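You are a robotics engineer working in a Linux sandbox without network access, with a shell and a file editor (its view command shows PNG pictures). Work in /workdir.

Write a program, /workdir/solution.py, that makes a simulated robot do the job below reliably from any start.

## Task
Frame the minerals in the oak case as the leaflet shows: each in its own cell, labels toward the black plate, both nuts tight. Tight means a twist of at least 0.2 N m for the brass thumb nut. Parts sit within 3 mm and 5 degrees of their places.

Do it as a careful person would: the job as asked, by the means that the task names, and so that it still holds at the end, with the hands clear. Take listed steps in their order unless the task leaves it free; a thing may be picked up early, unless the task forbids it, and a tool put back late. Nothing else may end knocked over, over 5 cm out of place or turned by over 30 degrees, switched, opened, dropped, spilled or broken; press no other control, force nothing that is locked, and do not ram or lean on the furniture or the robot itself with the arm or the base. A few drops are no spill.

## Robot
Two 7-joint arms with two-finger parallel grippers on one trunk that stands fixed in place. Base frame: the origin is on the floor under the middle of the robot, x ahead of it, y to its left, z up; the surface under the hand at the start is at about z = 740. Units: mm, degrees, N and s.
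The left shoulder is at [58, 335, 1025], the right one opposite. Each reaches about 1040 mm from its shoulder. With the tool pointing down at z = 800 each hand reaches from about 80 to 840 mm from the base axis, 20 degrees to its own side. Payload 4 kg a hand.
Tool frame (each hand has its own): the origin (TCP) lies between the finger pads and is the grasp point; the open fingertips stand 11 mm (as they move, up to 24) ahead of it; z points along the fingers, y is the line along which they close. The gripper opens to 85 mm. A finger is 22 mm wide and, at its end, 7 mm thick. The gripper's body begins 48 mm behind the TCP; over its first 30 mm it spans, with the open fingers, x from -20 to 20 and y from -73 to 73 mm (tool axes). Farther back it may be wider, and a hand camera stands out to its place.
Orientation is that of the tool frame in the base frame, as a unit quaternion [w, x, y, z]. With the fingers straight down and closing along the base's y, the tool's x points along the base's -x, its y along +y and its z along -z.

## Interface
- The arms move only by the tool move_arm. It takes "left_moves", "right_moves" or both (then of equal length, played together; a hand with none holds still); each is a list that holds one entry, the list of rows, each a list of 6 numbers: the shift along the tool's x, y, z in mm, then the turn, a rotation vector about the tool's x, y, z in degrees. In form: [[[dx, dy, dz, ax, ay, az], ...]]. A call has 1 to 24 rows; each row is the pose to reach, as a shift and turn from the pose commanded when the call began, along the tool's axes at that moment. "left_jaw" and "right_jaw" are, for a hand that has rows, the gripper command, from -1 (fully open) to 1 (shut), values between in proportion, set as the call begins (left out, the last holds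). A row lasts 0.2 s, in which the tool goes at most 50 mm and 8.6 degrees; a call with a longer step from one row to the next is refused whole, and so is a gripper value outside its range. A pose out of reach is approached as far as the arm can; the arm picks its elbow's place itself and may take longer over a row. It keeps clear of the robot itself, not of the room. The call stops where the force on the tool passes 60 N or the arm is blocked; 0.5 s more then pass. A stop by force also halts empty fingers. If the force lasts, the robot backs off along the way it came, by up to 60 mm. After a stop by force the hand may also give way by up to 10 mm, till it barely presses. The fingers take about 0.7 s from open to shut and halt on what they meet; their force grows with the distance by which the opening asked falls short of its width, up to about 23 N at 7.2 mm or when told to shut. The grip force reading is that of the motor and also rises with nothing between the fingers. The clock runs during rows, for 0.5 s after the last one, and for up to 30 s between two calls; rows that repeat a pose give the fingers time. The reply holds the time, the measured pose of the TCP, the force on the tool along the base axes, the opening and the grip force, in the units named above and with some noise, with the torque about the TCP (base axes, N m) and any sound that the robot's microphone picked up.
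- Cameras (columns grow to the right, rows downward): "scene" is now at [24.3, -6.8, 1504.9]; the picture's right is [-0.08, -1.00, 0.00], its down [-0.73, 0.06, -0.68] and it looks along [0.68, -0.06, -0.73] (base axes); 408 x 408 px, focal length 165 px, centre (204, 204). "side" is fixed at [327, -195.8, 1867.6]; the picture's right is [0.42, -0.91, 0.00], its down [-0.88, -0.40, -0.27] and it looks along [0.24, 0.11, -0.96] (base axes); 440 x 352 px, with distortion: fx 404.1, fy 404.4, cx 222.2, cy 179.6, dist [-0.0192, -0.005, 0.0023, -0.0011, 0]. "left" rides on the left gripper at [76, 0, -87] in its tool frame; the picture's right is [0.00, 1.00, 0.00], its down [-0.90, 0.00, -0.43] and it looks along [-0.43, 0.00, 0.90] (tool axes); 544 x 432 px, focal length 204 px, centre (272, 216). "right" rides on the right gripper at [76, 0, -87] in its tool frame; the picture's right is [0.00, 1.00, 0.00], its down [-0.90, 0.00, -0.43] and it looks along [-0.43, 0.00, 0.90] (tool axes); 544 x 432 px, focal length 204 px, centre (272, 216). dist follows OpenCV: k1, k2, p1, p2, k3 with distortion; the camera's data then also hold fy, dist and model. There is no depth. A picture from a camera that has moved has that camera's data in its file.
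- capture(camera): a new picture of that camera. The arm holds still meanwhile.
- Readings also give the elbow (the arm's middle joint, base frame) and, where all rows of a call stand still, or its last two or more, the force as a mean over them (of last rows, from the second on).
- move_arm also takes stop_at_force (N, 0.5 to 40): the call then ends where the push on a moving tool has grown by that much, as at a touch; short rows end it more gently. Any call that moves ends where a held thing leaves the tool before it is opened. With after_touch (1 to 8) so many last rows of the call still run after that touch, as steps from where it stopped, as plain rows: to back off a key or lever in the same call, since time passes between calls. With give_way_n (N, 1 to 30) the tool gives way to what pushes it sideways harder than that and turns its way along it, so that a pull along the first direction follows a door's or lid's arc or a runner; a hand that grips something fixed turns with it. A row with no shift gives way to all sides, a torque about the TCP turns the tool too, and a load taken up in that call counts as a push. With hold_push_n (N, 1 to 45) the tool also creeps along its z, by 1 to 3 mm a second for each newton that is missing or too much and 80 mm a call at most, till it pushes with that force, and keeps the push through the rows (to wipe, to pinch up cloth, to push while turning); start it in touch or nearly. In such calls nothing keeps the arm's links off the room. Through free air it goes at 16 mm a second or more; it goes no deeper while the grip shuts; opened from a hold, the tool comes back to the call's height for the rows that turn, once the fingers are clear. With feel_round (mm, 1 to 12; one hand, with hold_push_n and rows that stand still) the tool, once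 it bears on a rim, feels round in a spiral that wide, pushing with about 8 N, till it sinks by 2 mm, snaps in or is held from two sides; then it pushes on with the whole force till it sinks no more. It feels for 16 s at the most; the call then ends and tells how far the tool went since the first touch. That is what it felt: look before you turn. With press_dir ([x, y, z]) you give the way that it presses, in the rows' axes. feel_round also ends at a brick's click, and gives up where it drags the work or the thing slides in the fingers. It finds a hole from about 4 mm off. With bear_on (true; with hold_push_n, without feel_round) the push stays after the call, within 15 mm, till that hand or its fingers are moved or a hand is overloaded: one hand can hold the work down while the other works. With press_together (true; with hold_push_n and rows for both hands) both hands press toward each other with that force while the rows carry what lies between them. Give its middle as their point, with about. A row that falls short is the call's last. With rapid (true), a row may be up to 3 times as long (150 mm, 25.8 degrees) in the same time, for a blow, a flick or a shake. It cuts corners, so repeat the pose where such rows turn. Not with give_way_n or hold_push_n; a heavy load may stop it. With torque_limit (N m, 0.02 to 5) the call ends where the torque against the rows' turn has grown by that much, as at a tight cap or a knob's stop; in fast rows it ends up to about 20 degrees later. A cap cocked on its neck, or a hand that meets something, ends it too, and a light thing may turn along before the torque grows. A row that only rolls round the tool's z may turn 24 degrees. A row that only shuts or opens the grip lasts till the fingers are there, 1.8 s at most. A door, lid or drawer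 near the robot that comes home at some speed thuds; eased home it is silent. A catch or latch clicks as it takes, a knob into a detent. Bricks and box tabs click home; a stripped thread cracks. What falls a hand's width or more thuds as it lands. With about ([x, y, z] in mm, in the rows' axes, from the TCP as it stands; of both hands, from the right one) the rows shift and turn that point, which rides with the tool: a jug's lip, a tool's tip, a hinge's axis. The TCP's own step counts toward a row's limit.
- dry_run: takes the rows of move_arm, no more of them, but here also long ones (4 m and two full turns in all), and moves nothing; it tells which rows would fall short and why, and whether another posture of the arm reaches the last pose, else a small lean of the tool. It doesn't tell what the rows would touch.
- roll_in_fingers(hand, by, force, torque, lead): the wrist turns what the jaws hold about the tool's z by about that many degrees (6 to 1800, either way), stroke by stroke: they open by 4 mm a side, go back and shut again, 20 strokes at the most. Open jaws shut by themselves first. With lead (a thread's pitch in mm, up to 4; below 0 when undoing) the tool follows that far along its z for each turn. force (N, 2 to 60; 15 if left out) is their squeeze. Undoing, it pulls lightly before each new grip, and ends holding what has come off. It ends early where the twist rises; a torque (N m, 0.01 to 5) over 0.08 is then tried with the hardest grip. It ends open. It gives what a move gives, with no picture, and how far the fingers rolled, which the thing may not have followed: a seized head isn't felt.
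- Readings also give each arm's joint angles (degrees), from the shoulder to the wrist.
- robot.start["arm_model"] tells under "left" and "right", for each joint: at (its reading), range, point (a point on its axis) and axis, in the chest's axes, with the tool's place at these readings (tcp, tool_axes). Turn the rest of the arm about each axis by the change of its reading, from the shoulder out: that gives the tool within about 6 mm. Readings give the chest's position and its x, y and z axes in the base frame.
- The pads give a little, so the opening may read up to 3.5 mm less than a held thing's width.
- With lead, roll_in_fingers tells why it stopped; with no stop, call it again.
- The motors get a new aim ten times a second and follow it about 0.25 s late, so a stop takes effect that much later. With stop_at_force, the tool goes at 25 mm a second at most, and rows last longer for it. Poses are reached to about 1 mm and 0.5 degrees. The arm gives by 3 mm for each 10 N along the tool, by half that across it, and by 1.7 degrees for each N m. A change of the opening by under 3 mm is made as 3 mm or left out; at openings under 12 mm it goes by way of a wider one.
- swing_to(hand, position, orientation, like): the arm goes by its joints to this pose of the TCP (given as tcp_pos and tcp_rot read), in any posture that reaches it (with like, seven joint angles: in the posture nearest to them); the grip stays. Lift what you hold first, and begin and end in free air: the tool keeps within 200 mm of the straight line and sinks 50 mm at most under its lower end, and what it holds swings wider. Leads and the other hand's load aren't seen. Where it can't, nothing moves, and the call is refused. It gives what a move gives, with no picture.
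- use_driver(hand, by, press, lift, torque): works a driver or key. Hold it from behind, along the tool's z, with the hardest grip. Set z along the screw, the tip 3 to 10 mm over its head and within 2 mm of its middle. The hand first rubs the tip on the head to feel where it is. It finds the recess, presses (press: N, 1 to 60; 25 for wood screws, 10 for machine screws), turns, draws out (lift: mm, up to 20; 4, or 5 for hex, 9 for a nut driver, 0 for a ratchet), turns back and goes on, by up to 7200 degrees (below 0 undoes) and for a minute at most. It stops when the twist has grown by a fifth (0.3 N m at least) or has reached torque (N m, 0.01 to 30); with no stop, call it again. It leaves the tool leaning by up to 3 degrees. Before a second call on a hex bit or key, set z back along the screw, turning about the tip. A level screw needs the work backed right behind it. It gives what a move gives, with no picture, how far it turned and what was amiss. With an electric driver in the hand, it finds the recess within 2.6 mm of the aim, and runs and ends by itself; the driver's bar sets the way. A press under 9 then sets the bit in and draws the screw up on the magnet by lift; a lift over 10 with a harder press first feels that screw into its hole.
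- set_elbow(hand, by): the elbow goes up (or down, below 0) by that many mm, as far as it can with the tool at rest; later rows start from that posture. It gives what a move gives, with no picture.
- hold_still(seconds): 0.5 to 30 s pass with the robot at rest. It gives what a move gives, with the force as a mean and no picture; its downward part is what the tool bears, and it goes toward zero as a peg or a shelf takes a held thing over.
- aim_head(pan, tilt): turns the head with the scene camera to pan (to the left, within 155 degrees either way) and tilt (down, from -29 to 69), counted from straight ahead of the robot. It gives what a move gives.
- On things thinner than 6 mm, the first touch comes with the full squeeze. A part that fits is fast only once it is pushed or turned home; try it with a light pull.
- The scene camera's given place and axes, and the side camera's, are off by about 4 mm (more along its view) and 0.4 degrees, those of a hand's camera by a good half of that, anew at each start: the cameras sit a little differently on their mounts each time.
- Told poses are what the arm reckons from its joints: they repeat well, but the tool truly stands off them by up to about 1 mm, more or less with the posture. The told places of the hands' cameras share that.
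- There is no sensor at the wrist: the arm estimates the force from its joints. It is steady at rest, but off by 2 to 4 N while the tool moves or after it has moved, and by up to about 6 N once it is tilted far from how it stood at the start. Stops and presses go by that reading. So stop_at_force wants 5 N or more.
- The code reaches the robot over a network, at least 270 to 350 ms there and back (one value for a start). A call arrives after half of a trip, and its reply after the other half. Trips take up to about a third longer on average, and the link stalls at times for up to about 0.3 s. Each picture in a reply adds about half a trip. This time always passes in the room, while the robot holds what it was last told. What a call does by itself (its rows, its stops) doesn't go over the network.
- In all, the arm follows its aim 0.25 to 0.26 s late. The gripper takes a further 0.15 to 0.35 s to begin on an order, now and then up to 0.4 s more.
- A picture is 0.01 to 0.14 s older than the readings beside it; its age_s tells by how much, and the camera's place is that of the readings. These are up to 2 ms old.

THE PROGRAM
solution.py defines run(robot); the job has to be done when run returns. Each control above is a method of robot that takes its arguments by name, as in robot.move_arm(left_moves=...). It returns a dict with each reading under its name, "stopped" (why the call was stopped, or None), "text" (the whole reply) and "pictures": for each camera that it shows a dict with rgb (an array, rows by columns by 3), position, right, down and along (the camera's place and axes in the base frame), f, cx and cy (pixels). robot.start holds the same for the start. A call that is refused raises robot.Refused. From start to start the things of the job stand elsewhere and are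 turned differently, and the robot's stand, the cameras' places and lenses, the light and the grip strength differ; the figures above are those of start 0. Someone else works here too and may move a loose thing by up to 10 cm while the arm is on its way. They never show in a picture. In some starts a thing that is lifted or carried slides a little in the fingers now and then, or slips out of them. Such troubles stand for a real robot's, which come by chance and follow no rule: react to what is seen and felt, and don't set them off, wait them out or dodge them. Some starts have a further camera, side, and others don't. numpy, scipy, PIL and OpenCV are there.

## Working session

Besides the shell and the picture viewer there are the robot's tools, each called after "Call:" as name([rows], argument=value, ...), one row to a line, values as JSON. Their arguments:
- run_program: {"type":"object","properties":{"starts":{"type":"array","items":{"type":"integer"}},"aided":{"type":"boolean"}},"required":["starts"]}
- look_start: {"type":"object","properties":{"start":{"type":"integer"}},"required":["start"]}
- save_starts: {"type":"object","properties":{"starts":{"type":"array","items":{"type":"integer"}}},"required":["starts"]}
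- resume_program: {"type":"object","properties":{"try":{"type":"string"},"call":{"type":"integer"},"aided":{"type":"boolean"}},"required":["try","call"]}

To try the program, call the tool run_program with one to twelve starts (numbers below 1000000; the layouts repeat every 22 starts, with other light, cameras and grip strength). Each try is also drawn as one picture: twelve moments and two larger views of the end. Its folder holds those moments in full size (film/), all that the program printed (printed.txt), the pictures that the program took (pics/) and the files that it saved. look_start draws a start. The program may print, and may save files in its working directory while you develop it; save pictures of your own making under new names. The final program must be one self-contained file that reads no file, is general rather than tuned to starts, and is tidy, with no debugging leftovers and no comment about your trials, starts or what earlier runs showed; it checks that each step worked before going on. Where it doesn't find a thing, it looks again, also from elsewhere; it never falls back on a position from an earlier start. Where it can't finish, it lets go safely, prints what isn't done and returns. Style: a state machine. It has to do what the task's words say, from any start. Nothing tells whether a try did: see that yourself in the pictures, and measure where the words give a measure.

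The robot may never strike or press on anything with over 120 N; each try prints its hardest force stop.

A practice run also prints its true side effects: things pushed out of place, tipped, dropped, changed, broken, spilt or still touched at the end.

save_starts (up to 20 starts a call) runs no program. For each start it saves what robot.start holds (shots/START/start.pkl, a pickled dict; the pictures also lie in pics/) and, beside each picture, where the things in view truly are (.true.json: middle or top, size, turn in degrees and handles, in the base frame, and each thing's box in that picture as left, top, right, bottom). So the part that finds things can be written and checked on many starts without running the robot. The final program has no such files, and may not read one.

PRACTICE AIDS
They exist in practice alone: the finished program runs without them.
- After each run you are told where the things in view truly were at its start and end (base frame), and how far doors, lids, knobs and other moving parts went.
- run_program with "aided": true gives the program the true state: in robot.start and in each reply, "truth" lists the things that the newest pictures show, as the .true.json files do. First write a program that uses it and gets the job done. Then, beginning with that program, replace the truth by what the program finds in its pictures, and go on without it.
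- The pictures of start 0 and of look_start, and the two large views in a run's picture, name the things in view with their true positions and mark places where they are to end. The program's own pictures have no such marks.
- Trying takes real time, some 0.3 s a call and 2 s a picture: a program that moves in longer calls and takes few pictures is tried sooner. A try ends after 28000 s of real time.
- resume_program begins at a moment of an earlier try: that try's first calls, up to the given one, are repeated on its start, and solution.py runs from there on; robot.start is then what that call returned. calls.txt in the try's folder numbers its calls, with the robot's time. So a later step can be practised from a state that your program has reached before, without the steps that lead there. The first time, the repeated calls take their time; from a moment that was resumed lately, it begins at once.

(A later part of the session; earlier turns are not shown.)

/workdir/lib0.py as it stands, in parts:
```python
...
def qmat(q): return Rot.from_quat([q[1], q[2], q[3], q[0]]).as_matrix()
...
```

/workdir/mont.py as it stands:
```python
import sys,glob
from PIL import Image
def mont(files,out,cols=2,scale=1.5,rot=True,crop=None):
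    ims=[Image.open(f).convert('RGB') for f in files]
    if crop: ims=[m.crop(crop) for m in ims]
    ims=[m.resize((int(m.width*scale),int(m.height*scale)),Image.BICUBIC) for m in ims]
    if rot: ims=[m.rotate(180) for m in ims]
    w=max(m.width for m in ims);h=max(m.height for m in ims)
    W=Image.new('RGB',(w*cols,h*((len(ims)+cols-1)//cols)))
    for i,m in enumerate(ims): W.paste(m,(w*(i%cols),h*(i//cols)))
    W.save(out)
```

View /workdir/v/a.png

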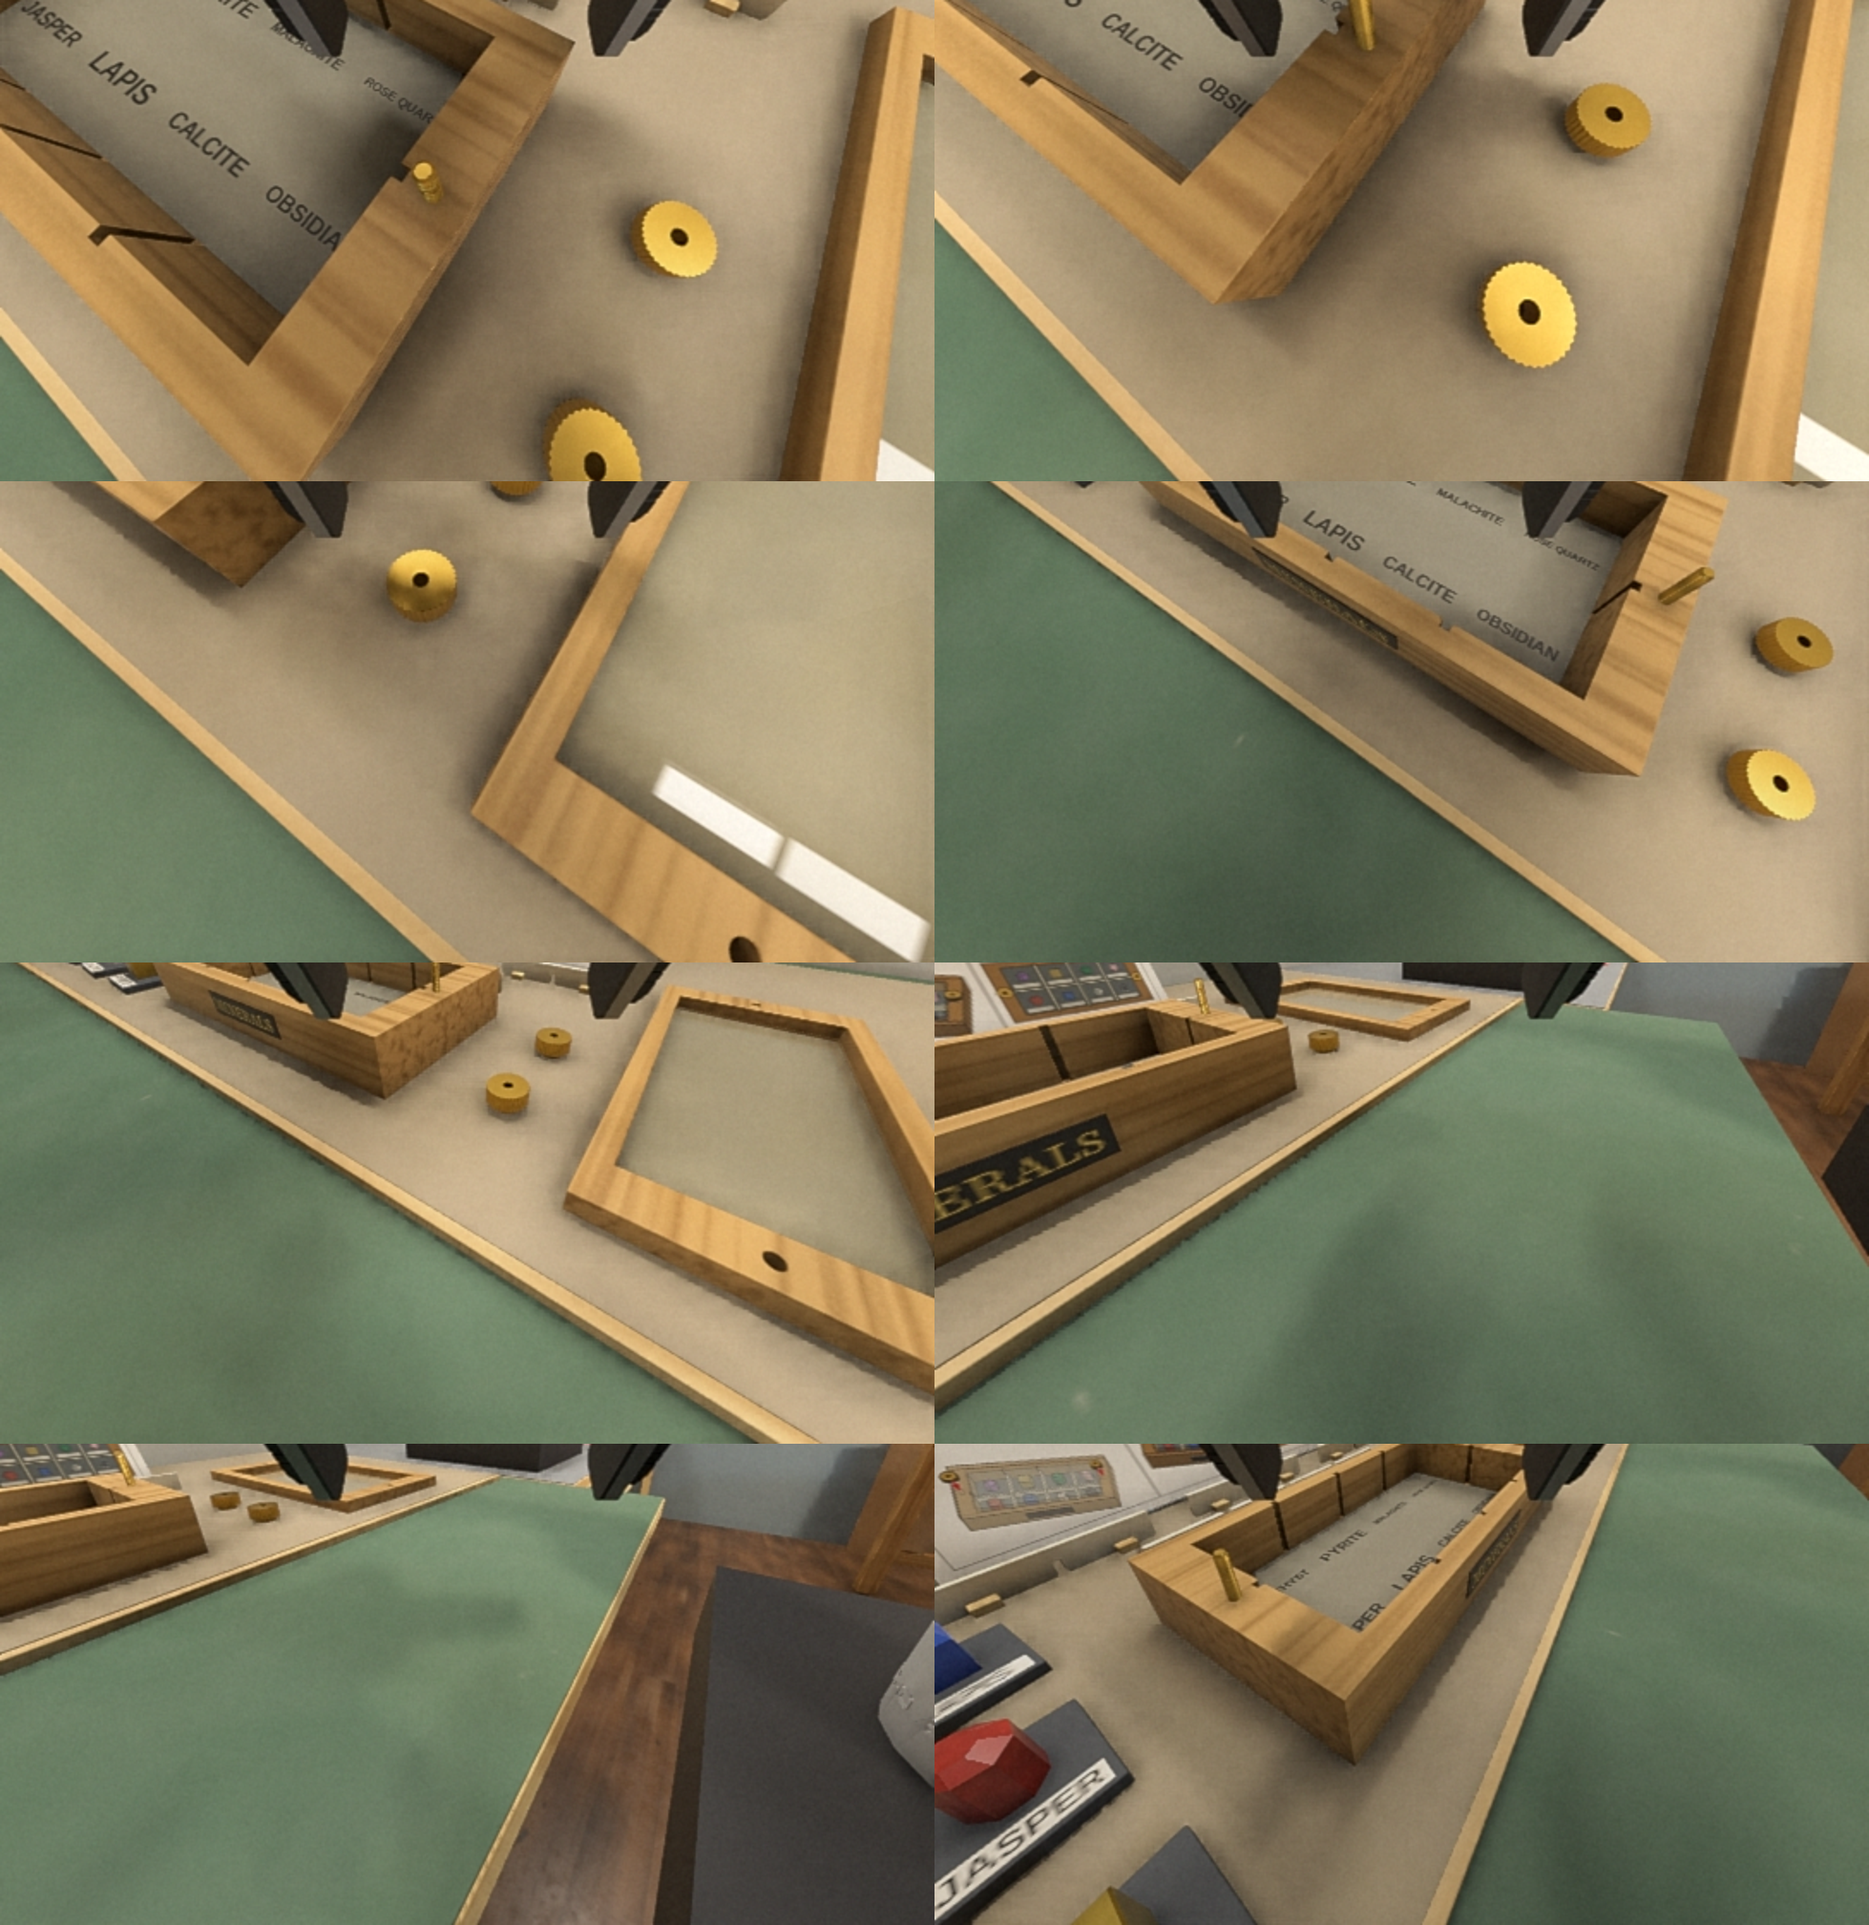

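```bash
cd /workdir; python3 -c "
from mont import *
f=sorted(glob.glob('runs/005_start0/pics/*left.png'))
mont(f[1:3]+[f[11],f[12]],'v/b.png',2,1.7,crop=(0,0,544,340))
mont(f[3:11],'v/c.png',4,3,crop=(192,50,352,210))
f=sorted(glob.glob('runs/005_start0/pics/*right.png'))
mont(f[16:23],'v/a.png',4,1.6,rot=False,crop=(120,200,424,432))
"
```

```text
(no output)
```

View /workdir/v/b.png

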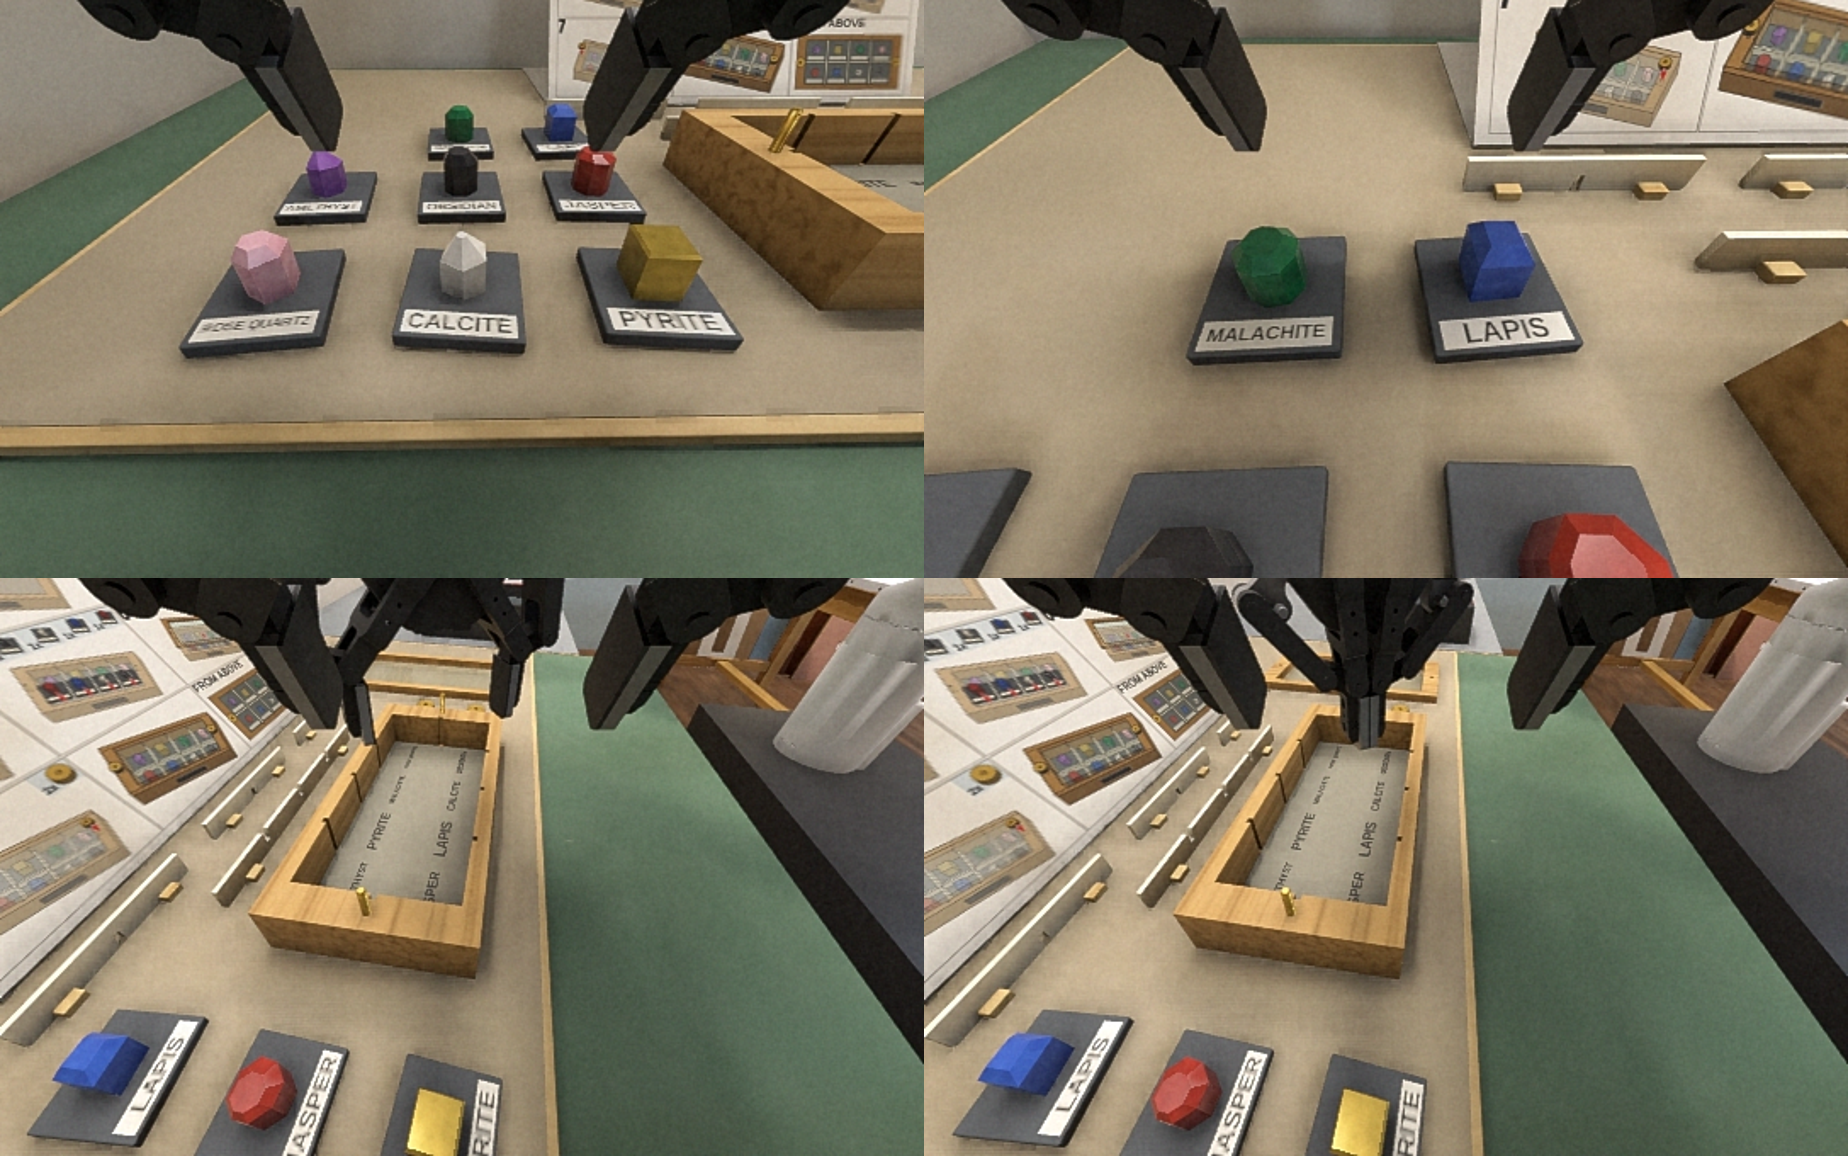

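View /workdir/v/c.png

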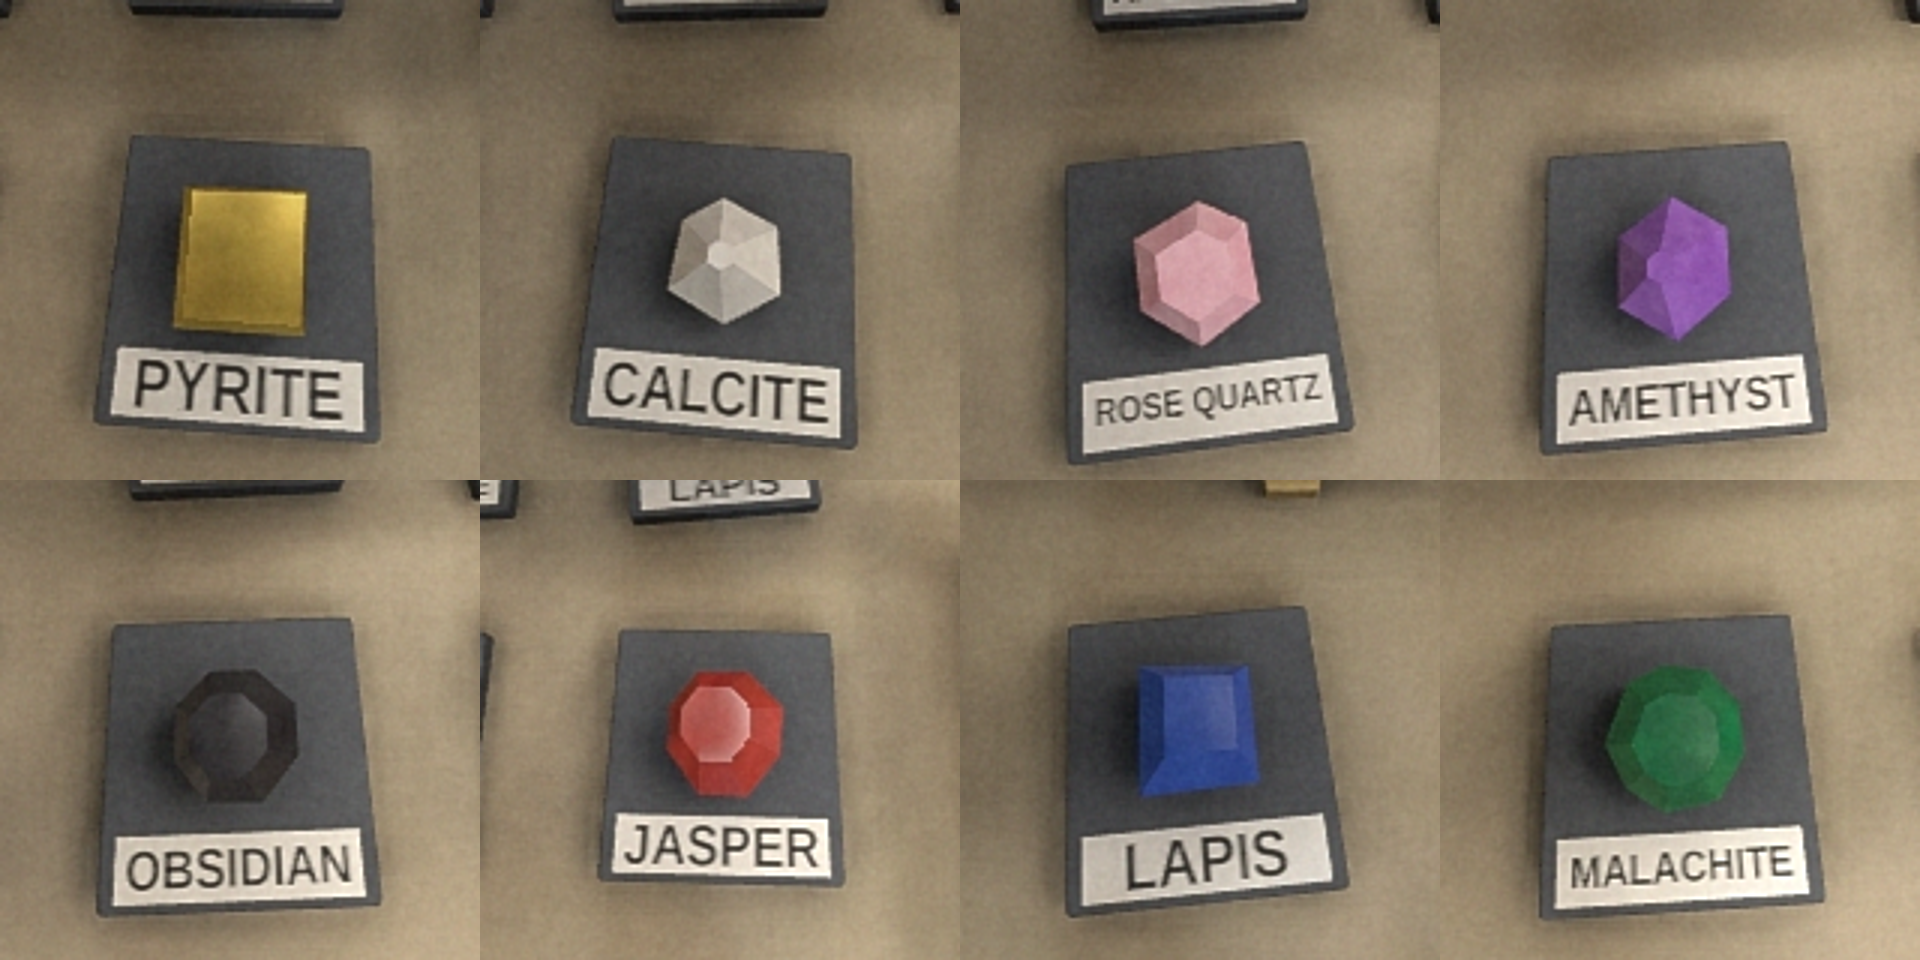

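View /workdir/v/a.png

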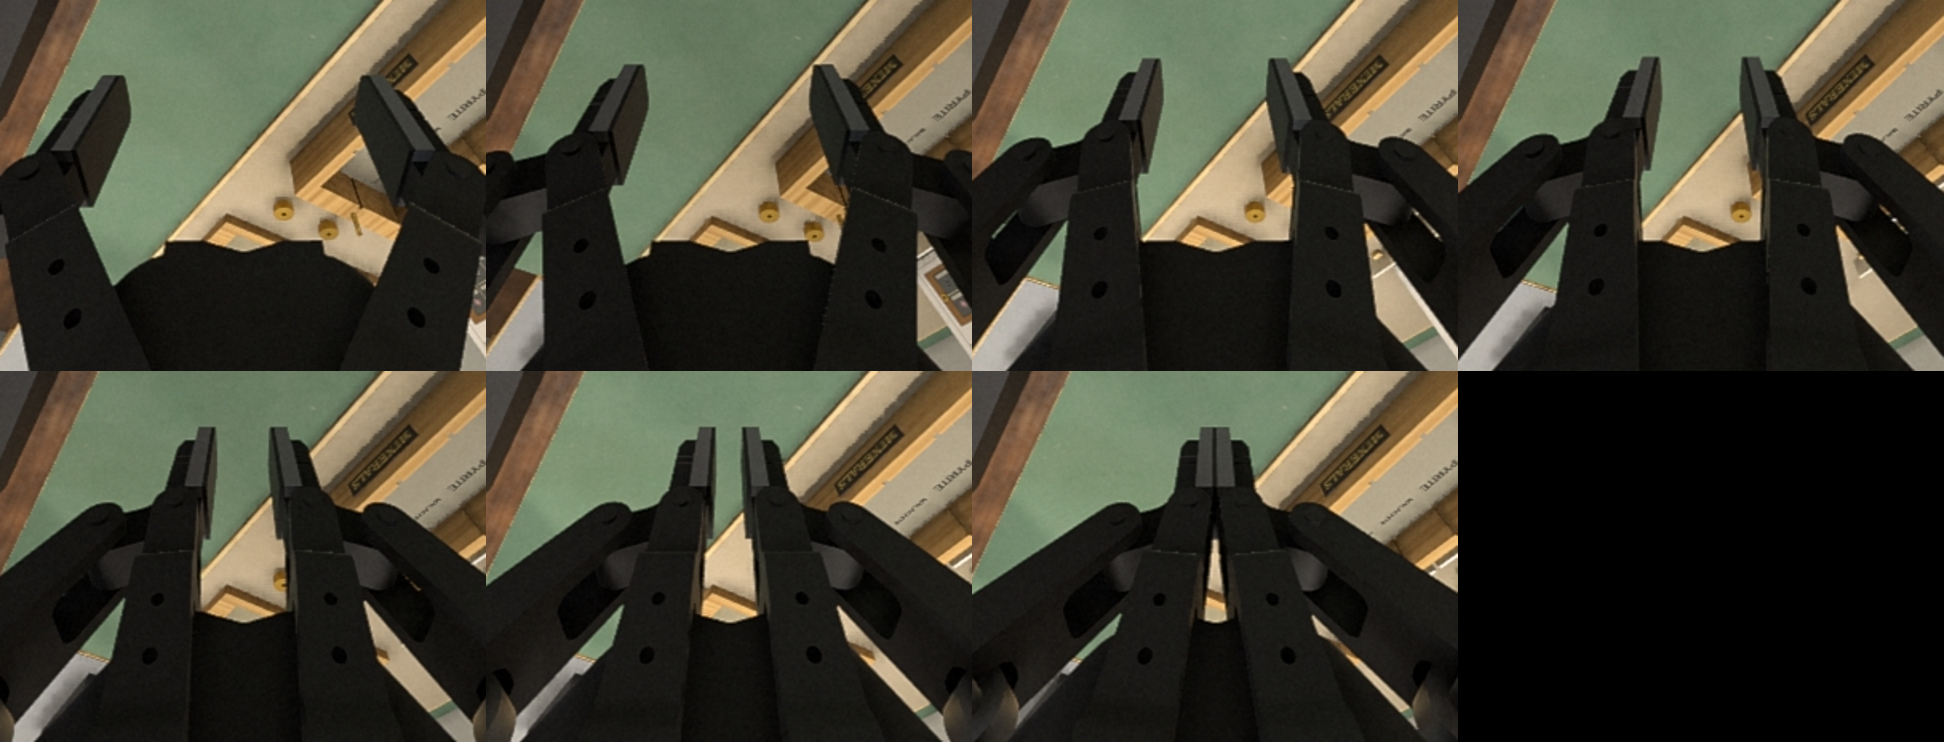

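```bash
cd /workdir; cat > c1.py <<'E'
import pickle,numpy as np,cv2
from lib0 import *
tiles=[]
for s in range(22):
    st=pickle.load(open(f'shots/{s}/start.pkl','rb'))
    o=''
    for h in ('left','right'):
        p=st['pictures'][h]; R=qmat(st[h+'_tcp_rot']); t=np.array(st[h+'_tcp_pos'])
        C=np.c_[p['right'],p['down'],p['along']]
        g=cv2.GaussianBlur(p['rgb'].astype(np.float32).mean(2),(0,0),.7)
        # notch of body
        col=g[350:375,250:254].mean(1); d=np.diff(col); i=d.argmin(); y=350+i+.5+.5*(d[i-1]-d[i+1])/(d[i-1]-2*d[i]+d[i+1])
        o+=' %s %s %s notch %.1f j %s'%(h[0],(R.T@(p['position']-t)).round(1),(R.T@C)[:,2].round(4),y,np.round(st[h+'_joint angles']).astype(int))
        if s<8: tiles.append(cv2.resize(p['rgb'][240:310,150:394],None,fx=3.5,fy=3.5,interpolation=cv2.INTER_CUBIC))
    print(s,o)
W=np.vstack([np.hstack(tiles[i:i+2]) for i in range(0,12,2)])
cv2.imwrite('v/a.png',W[...,::-1])
E
python3 c1.py
```

```text
0  l [ 75.2   1.  -88. ] [-4.321e-01 -4.000e-04  9.019e-01] notch 361.6 j [-22  31 -61  80  27  84 142] r [ 75.    0.4 -86.8] [-4.306e-01 -2.000e-04  9.026e-01] notch 351.3 j [ -2  17 -36  88  10  78 145]
1  l [ 75.3   0.6 -88. ] [-4.308e-01  2.000e-04  9.025e-01] notch 364.6 j [ -2  14 -33  81   8  87 149] r [ 75.1   0.4 -86.9] [-0.4311  0.001   0.9024] notch 352.6 j [  0  20 -39  82  12  82 142]
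2  l [ 75.4   0.5 -87.8] [-0.4301  0.      0.9028] notch 359.8 j [   0   34   38   74  -20   79 -143] r [ 75.1   0.3 -86.9] [-4.306e-01 -4.000e-04  9.025e-01] notch 372.8 j [ 40  16  -3  78   1  86 136]
3  l [ 75.2   0.6 -88. ] [-0.4297 -0.0015  0.903 ] notch 355.6 j [ -4  18 -39  85  11  81 144] r [ 75.    0.2 -87.1] [-0.4294 -0.0014  0.9032] notch 357.2 j [-16  19 -54  87  15  82 142]
4  l [ 75.1   0.6 -88.3] [-4.315e-01  3.000e-04  9.021e-01] notch 358.4 j [  9  23 -32  81  12  80 139] r [ 74.9   0.5 -87.2] [-4.315e-01  3.000e-04  9.021e-01] notch 355.4 j [-36  35 -74  92  34  79 138]
5  l [ 74.9   0.8 -88.2] [-4.302e-01 -5.000e-04  9.028e-01] notch 362.8 j [-18  26 -48  83  19  80 150] r [ 75.    0.4 -86.7] [-4.318e-01 -5.000e-04  9.020e-01] notch 352.7 j [-16  19 -55  84  15  85 142]
6  l [ 75.2   0.6 -88. ] [-4.307e-01  2.000e-04  9.025e-01] notch 355.3 j [  0  20 -39  84  13  80 141] r [ 75.    0.3 -86.8] [-0.4313  0.      0.9023] notch 353.2 j [-26  30 -64  82  27  84 143]
7  l [ 75.1   0.8 -88.5] [-4.298e-01 -8.000e-04  9.030e-01] notch 354.6 j [-22  25 -50  85  20  79 150] r [ 74.9   0.5 -87. ] [-0.4304 -0.0015  0.9028] notch 350.4 j [-27  35 -67  87  33  80 137]
8  l [ 75.2   0.8 -88.2] [-4.287e-01  6.000e-04  9.035e-01] notch 353.9 j [-27  32 -68  80  29  88 142] r [ 75.1   0.6 -87.1] [-4.292e-01  2.000e-04  9.032e-01] notch 353.1 j [-10  14 -41  86   9  83 149]
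9  l [ 75.    0.9 -88.1] [-0.4299 -0.0011  0.9029] notch 350.5 j [-20  32 -57  85  27  77 141] r [ 74.9   0.2 -86.6] [-0.4301 -0.0013  0.9028] notch 357.6 j [-12  30 -50  77  23  83 143]
10  l [ 75.4   0.5 -88.2] [-0.4325 -0.0011  0.9016] notch 365.3 j [  35   27   67   80  -24   89 -150] r [ 75.2   0.5 -86.8] [-4.324e-01 -9.000e-04  9.017e-01] notch 353.5 j [ 20  22 -19  72   7  87 142]
11  l [ 74.8   0.7 -88.4] [-4.294e-01  4.000e-04  9.031e-01] notch 366.7 j [-32  37 -78  83  36  89 135] r [ 75.1   0.2 -87. ] [-0.4296  0.0015  0.903 ] notch 366.7 j [ -2  20 -42  78  13  87 141]
12  l [ 75.    0.8 -87.9] [-4.310e-01 -6.000e-04  9.024e-01] notch 363.6 j [-10  13 -40  84   8  86 150] r [ 75.    0.2 -87.1] [-4.310e-01  3.000e-04  9.024e-01] notch 354.4 j [-20  18 -56  89  15  81 142]
13  l [ 75.4   0.4 -88. ] [-4.304e-01  8.000e-04  9.026e-01] notch 357.1 j [  4  22 -36  83  13  79 139] r [ 74.9   0.6 -87.3] [-4.299e-01 -1.000e-04  9.029e-01] notch 360.9 j [-21  27 -49  89  21  74 148]
14  l [ 75.3   0.6 -88.2] [-4.294e-01 -2.000e-04  9.032e-01] notch 350.8 j [ -6  29 -41  76  19  81 146] r [ 74.7   0.3 -86.5] [-0.4289 -0.0015  0.9034] notch 350.6 j [-15  20 -54  85  16  83 140]
15  l [ 75.3   0.6 -88. ] [-0.4319  0.      0.9019] notch 361.9 j [  1   8 -20  89   3  84 159] r [ 75.3   0.4 -87.2] [-4.315e-01  4.000e-04  9.021e-01] notch 360.4 j [-12  30 -50  78  23  82 143]
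16  l [ 75.4   0.9 -88.3] [-4.305e-01 -7.000e-04  9.026e-01] notch 351.5 j [ -6  16 -39  86  10  82 146] r [ 75.3   0.1 -87. ] [-4.314e-01 -3.000e-04  9.021e-01] notch 362.9 j [-14  29 -46  85  21  74 146]
17  l [ 75.    0.8 -88.2] [-4.290e-01  5.000e-04  9.034e-01] notch 355.3 j [ -6  16 -40  81  10  87 147] r [ 75.3   0.5 -87. ] [-4.308e-01 -6.000e-04  9.024e-01] notch 364.7 j [-28  17 -62  89  15  83 145]
18  l [ 75.4   1.  -87.9] [-0.43   -0.      0.9028] notch 351.5 j [ -8  29 -41  80  19  79 147] r [ 74.8   0.5 -87. ] [-0.4292  0.0016  0.9033] notch 351.9 j [-35  31 -74  81  29  90 143]
19  l [ 75.   1. -88.] [-4.304e-01  1.000e-04  9.027e-01] notch 350.7 j [ -4  20 -42  87  14  79 142] r [ 74.9   0.4 -87.1] [-4.310e-01  3.000e-04  9.023e-01] notch 356.6 j [-23  25 -52  81  19  83 151]
20  l [ 75.3   0.3 -88.2] [-4.309e-01 -1.000e-04  9.024e-01] notch 354.2 j [-35  32 -71  88  30  82 142] r [ 75.3   0.5 -87.1] [-0.4289 -0.0012  0.9034] notch 356.4 j [  4  22 -37  81  13  82 139]
21  l [ 75.2   0.7 -88. ] [-0.4299  0.0028  0.9028] notch 370.6 j [-20  22 -64  81  19  89 138] r [ 74.8   0.4 -87.2] [-0.4292  0.0032  0.9032] notch 353.6 j [-21  34 -62  84  30  80 138]
```

View /workdir/v/a.png

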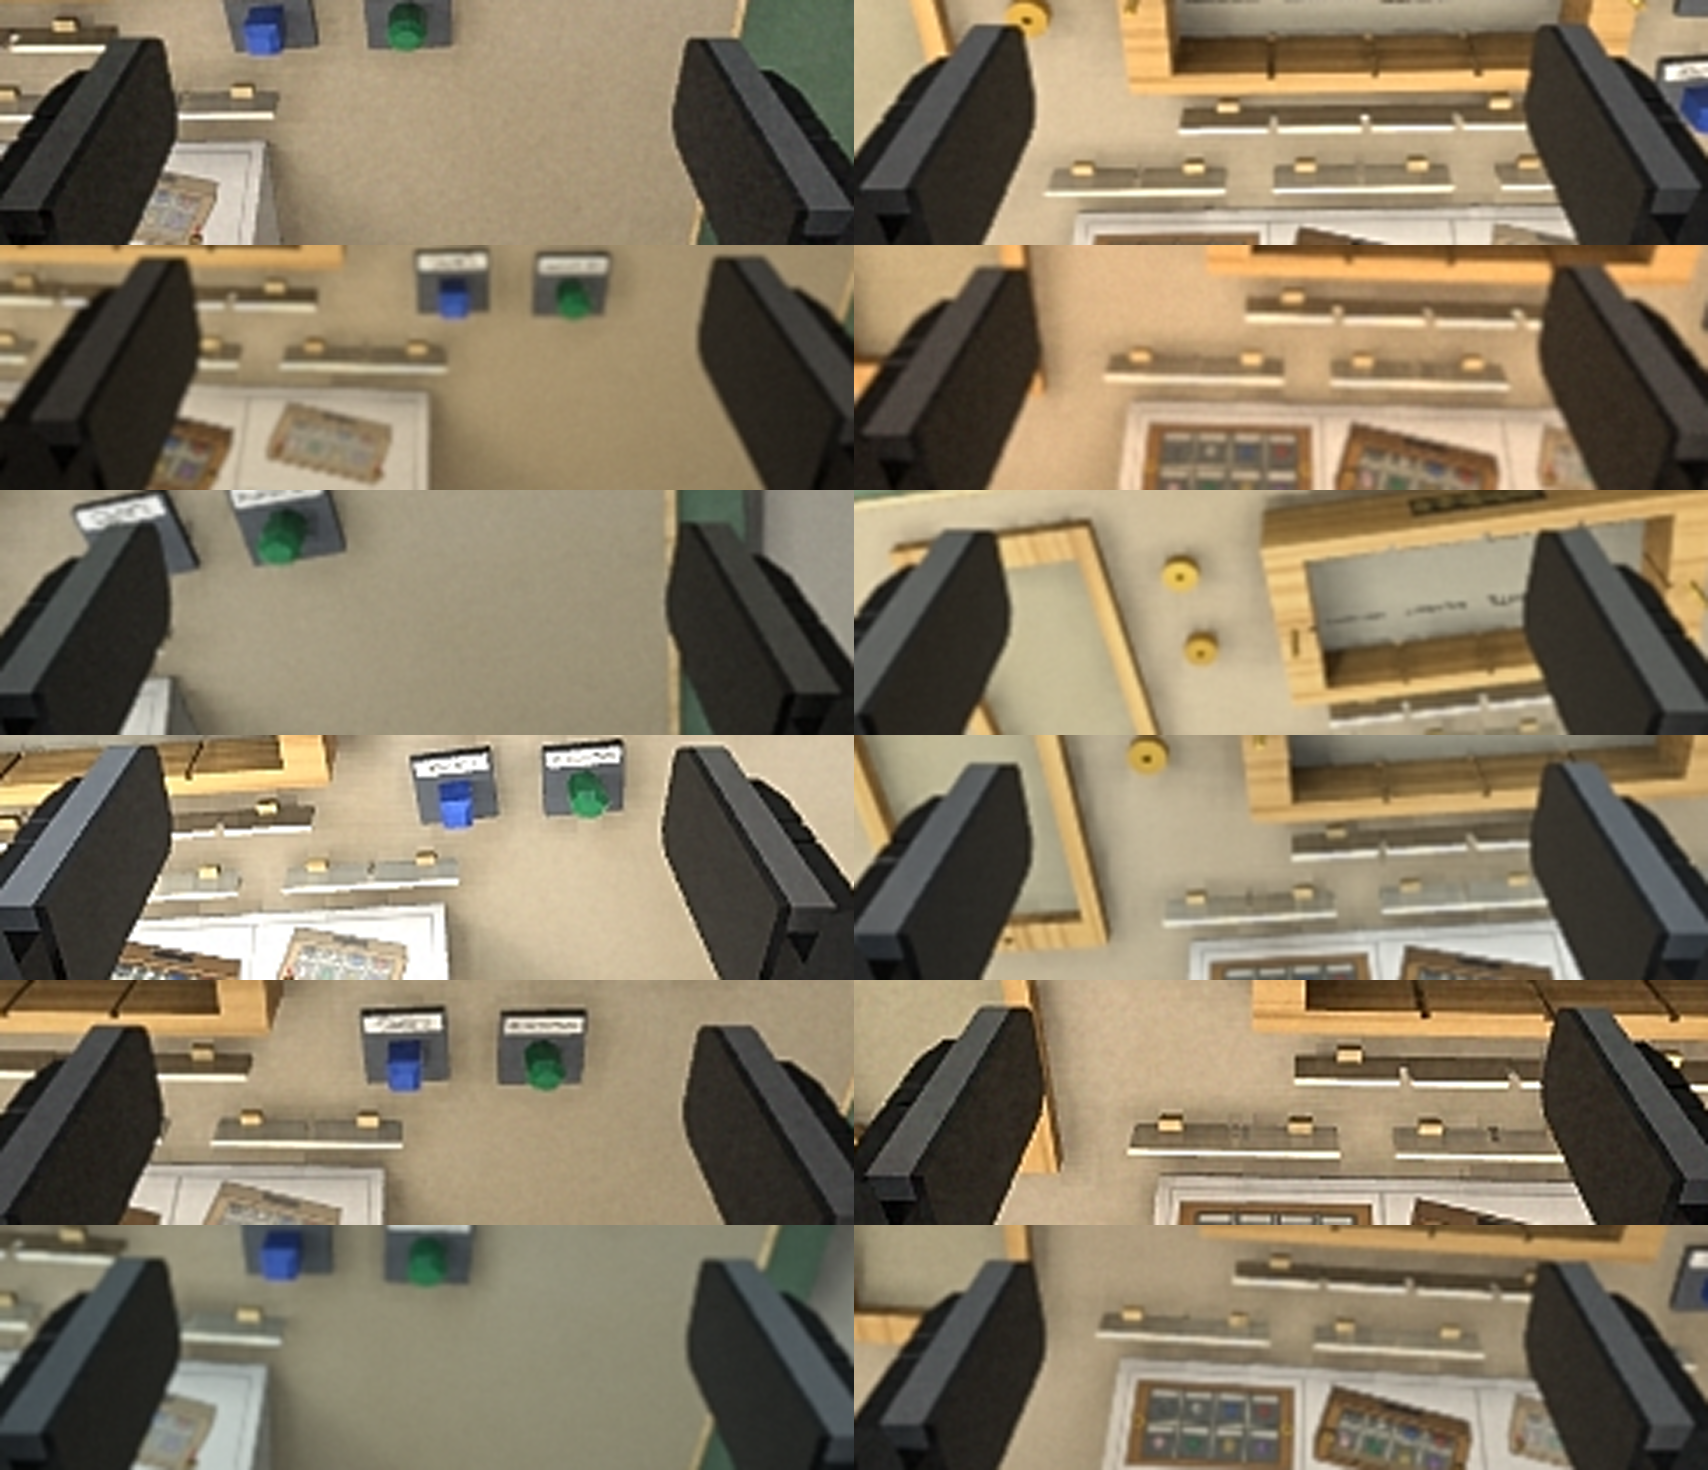

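```bash
cd /workdir; cat > lib1.py <<'E'
import numpy as np, cv2, pickle
from scipy.spatial.transform import Rotation as Rot
def rz(d): return Rot.from_euler('z', d, degrees=True).as_matrix()
def ry(d): return Rot.from_euler('y', d, degrees=True).as_matrix()
def rx(d): return Rot.from_euler('x', d, degrees=True).as_matrix()
def qmat(q): return Rot.from_quat([q[1], q[2], q[3], q[0]]).as_matrix()
FAR = np.diag([1.0, -1.0, -1.0])
LOG=[]
class Arm:
    def __init__(s, robot, side):
        s.r, s.side = robot, side
        s.take(robot.start)
    def take(s, rep):
        s.rep = rep
        s.p = np.array(rep[s.side+'_tcp_pos'], float); s.R = qmat(rep[s.side+'_tcp_rot'])
        s.f = np.array(rep[s.side+'_ft_force']); s.tq = np.array(rep[s.side+'_ft_torque']); s.w = rep[s.side+'_gripper_width']
    def say(s,tag=''):
        rep=s.rep
        print(tag,s.side[0], 't', rep['time'], s.p, Rot.from_matrix(s.R@FAR.T).as_euler('xyz',degrees=True).round(1), 'F', s.f, 'T', s.tq, 'w', s.w, rep[s.side+'_finger_force'], np.round(rep[s.side+'_joint angles']).astype(int), rep['stopped'], [l for l in rep['text'].split('\n') if l.split(':')[0] not in rep])
    def go(s, p=None, R=None, step=45, turn=8, jaw=None, hold=0, **kw):
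        p = s.p if p is None else np.array(p, float); R = s.R if R is None else R
        d = s.R.T @ (p - s.p); rv = Rot.from_matrix(s.R.T @ R).as_rotvec(degrees=True)
        n = max(1, int(np.ceil(max(np.linalg.norm(d)/step, np.linalg.norm(rv)/turn))))
        rows = [list(np.r_[d, rv]*(i+1)/n) for i in range(n)]
        rows += [rows[-1]]*hold
        a = {s.side+'_moves': [[[float(x) for x in r] for r in rows]]}
        if jaw is not None: a[s.side+'_jaw'] = float(jaw)
        s.take(s.r.move_arm(**a, **kw)); s.say()
        return s.rep
    def far(s):
        j=s.rep[s.side+'_joint angles'][6]
        sg=-np.sign(j)*(1 if s.side=='left' else -1)
        s.take(s.r.move_arm(**{s.side+'_moves':[[[0,0,0,0,0,float(sg*180*(i+1)/9)] for i in range(9)]]})); s.say()
    def shot(s,tag=''):
        rep=s.r.capture(camera=s.side); s.take(rep)
        LOG.append(dict(tag=tag,side=s.side,pic=rep['pictures'][s.side],p=s.p,R=s.R,w=s.w,j=rep[s.side+'_joint angles']))
        return rep['pictures'][s.side]
    def cam_at(s, c, R):
        return s.go(np.array(c) - R @ np.array([75, 0, -87.]), R)
def save():
    pickle.dump(LOG,open('log.pkl','wb'))
def thing(robot,name):
    return [t for t in robot.start['truth'] if t['name'].startswith(name)]
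E
cat > e3.py <<'E'
def run(robot):
    L, Rr = Arm(robot,'left'), Arm(robot,'right')
    c=thing(robot,'oak spec')[0]; C=np.array(c['centre'])*[1,1,0]; y0=c['yaw']+90; Y=rz(y0)
    L.shot('start');Rr.shot('start')
    L.far();Rr.far()
    def cam(A,c,R,tag):
        A.cam_at(C+Y@np.array(c,float),Y@R); A.shot(tag)
    print(robot.dry_run(right_moves=[[[600,0,0,0,0,0],[0,0,0,0,0,0]]])['text'])
    for A,B,sg in ((Rr,L,1),(L,Rr,-1)):
        B.go([350,sg*330,1050],FAR)
        cam(A,(40,0,1100),FAR,'case')
        cam(A,(20,0,970),FAR,'case')
        for yaw in (45,90,0,-45,-90):
            cam(A,rz(yaw)@[30,0,990],rz(yaw)@FAR,'case')
        for yaw in (-60,0,60):
            cam(A,rz(yaw)@[-10,0,990],rz(yaw)@ry(-25)@FAR,'case')
        for t in (20,-20):
            cam(A,(20,-200*np.tan(np.radians(t)),980),rx(t)@FAR,'case')
        if A is Rr:
            cam(A,(100,-130,990),FAR,'div')
            cam(A,(160,-90,930),ry(-20)@FAR,'div')
            cam(A,(160,0,930),ry(-20)@FAR,'div')
            cam(A,(125,-60,930),rz(90)@FAR,'div')
            cam(A,(180,-110,900),rz(90)@FAR,'div')
            cam(A,(125,-80,900),rz(90)@FAR,'div')
            cam(A,(40,-215,950),FAR,'nut')
            cam(A,(60,-215,890),FAR,'nut')
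            cam(A,(120,-345,990),FAR,'front')
            cam(A,(170,-345,900),FAR,'front')
            cam(A,(-40,-345,900),FAR,'front')
            cam(A,(60,-380,900),rz(-90)@FAR,'front')
            cam(A,(-60,-330,900),rz(-20)@ry(-55)@FAR,'front')
            cam(A,(-120,-200,900),ry(-55)@FAR,'nut')
            cam(A,(-200,0,950),ry(-45)@FAR,'plate')
        else:
            cam(A,(60,310,990),FAR,'spec')
            cam(A,(40,310,920),FAR,'spec')
        A.go(A.p*[1,1,0]+[0,0,1000],FAR)
    save()
E
cat lib1.py e3.py > solution.py
```

```text
(no output)
```

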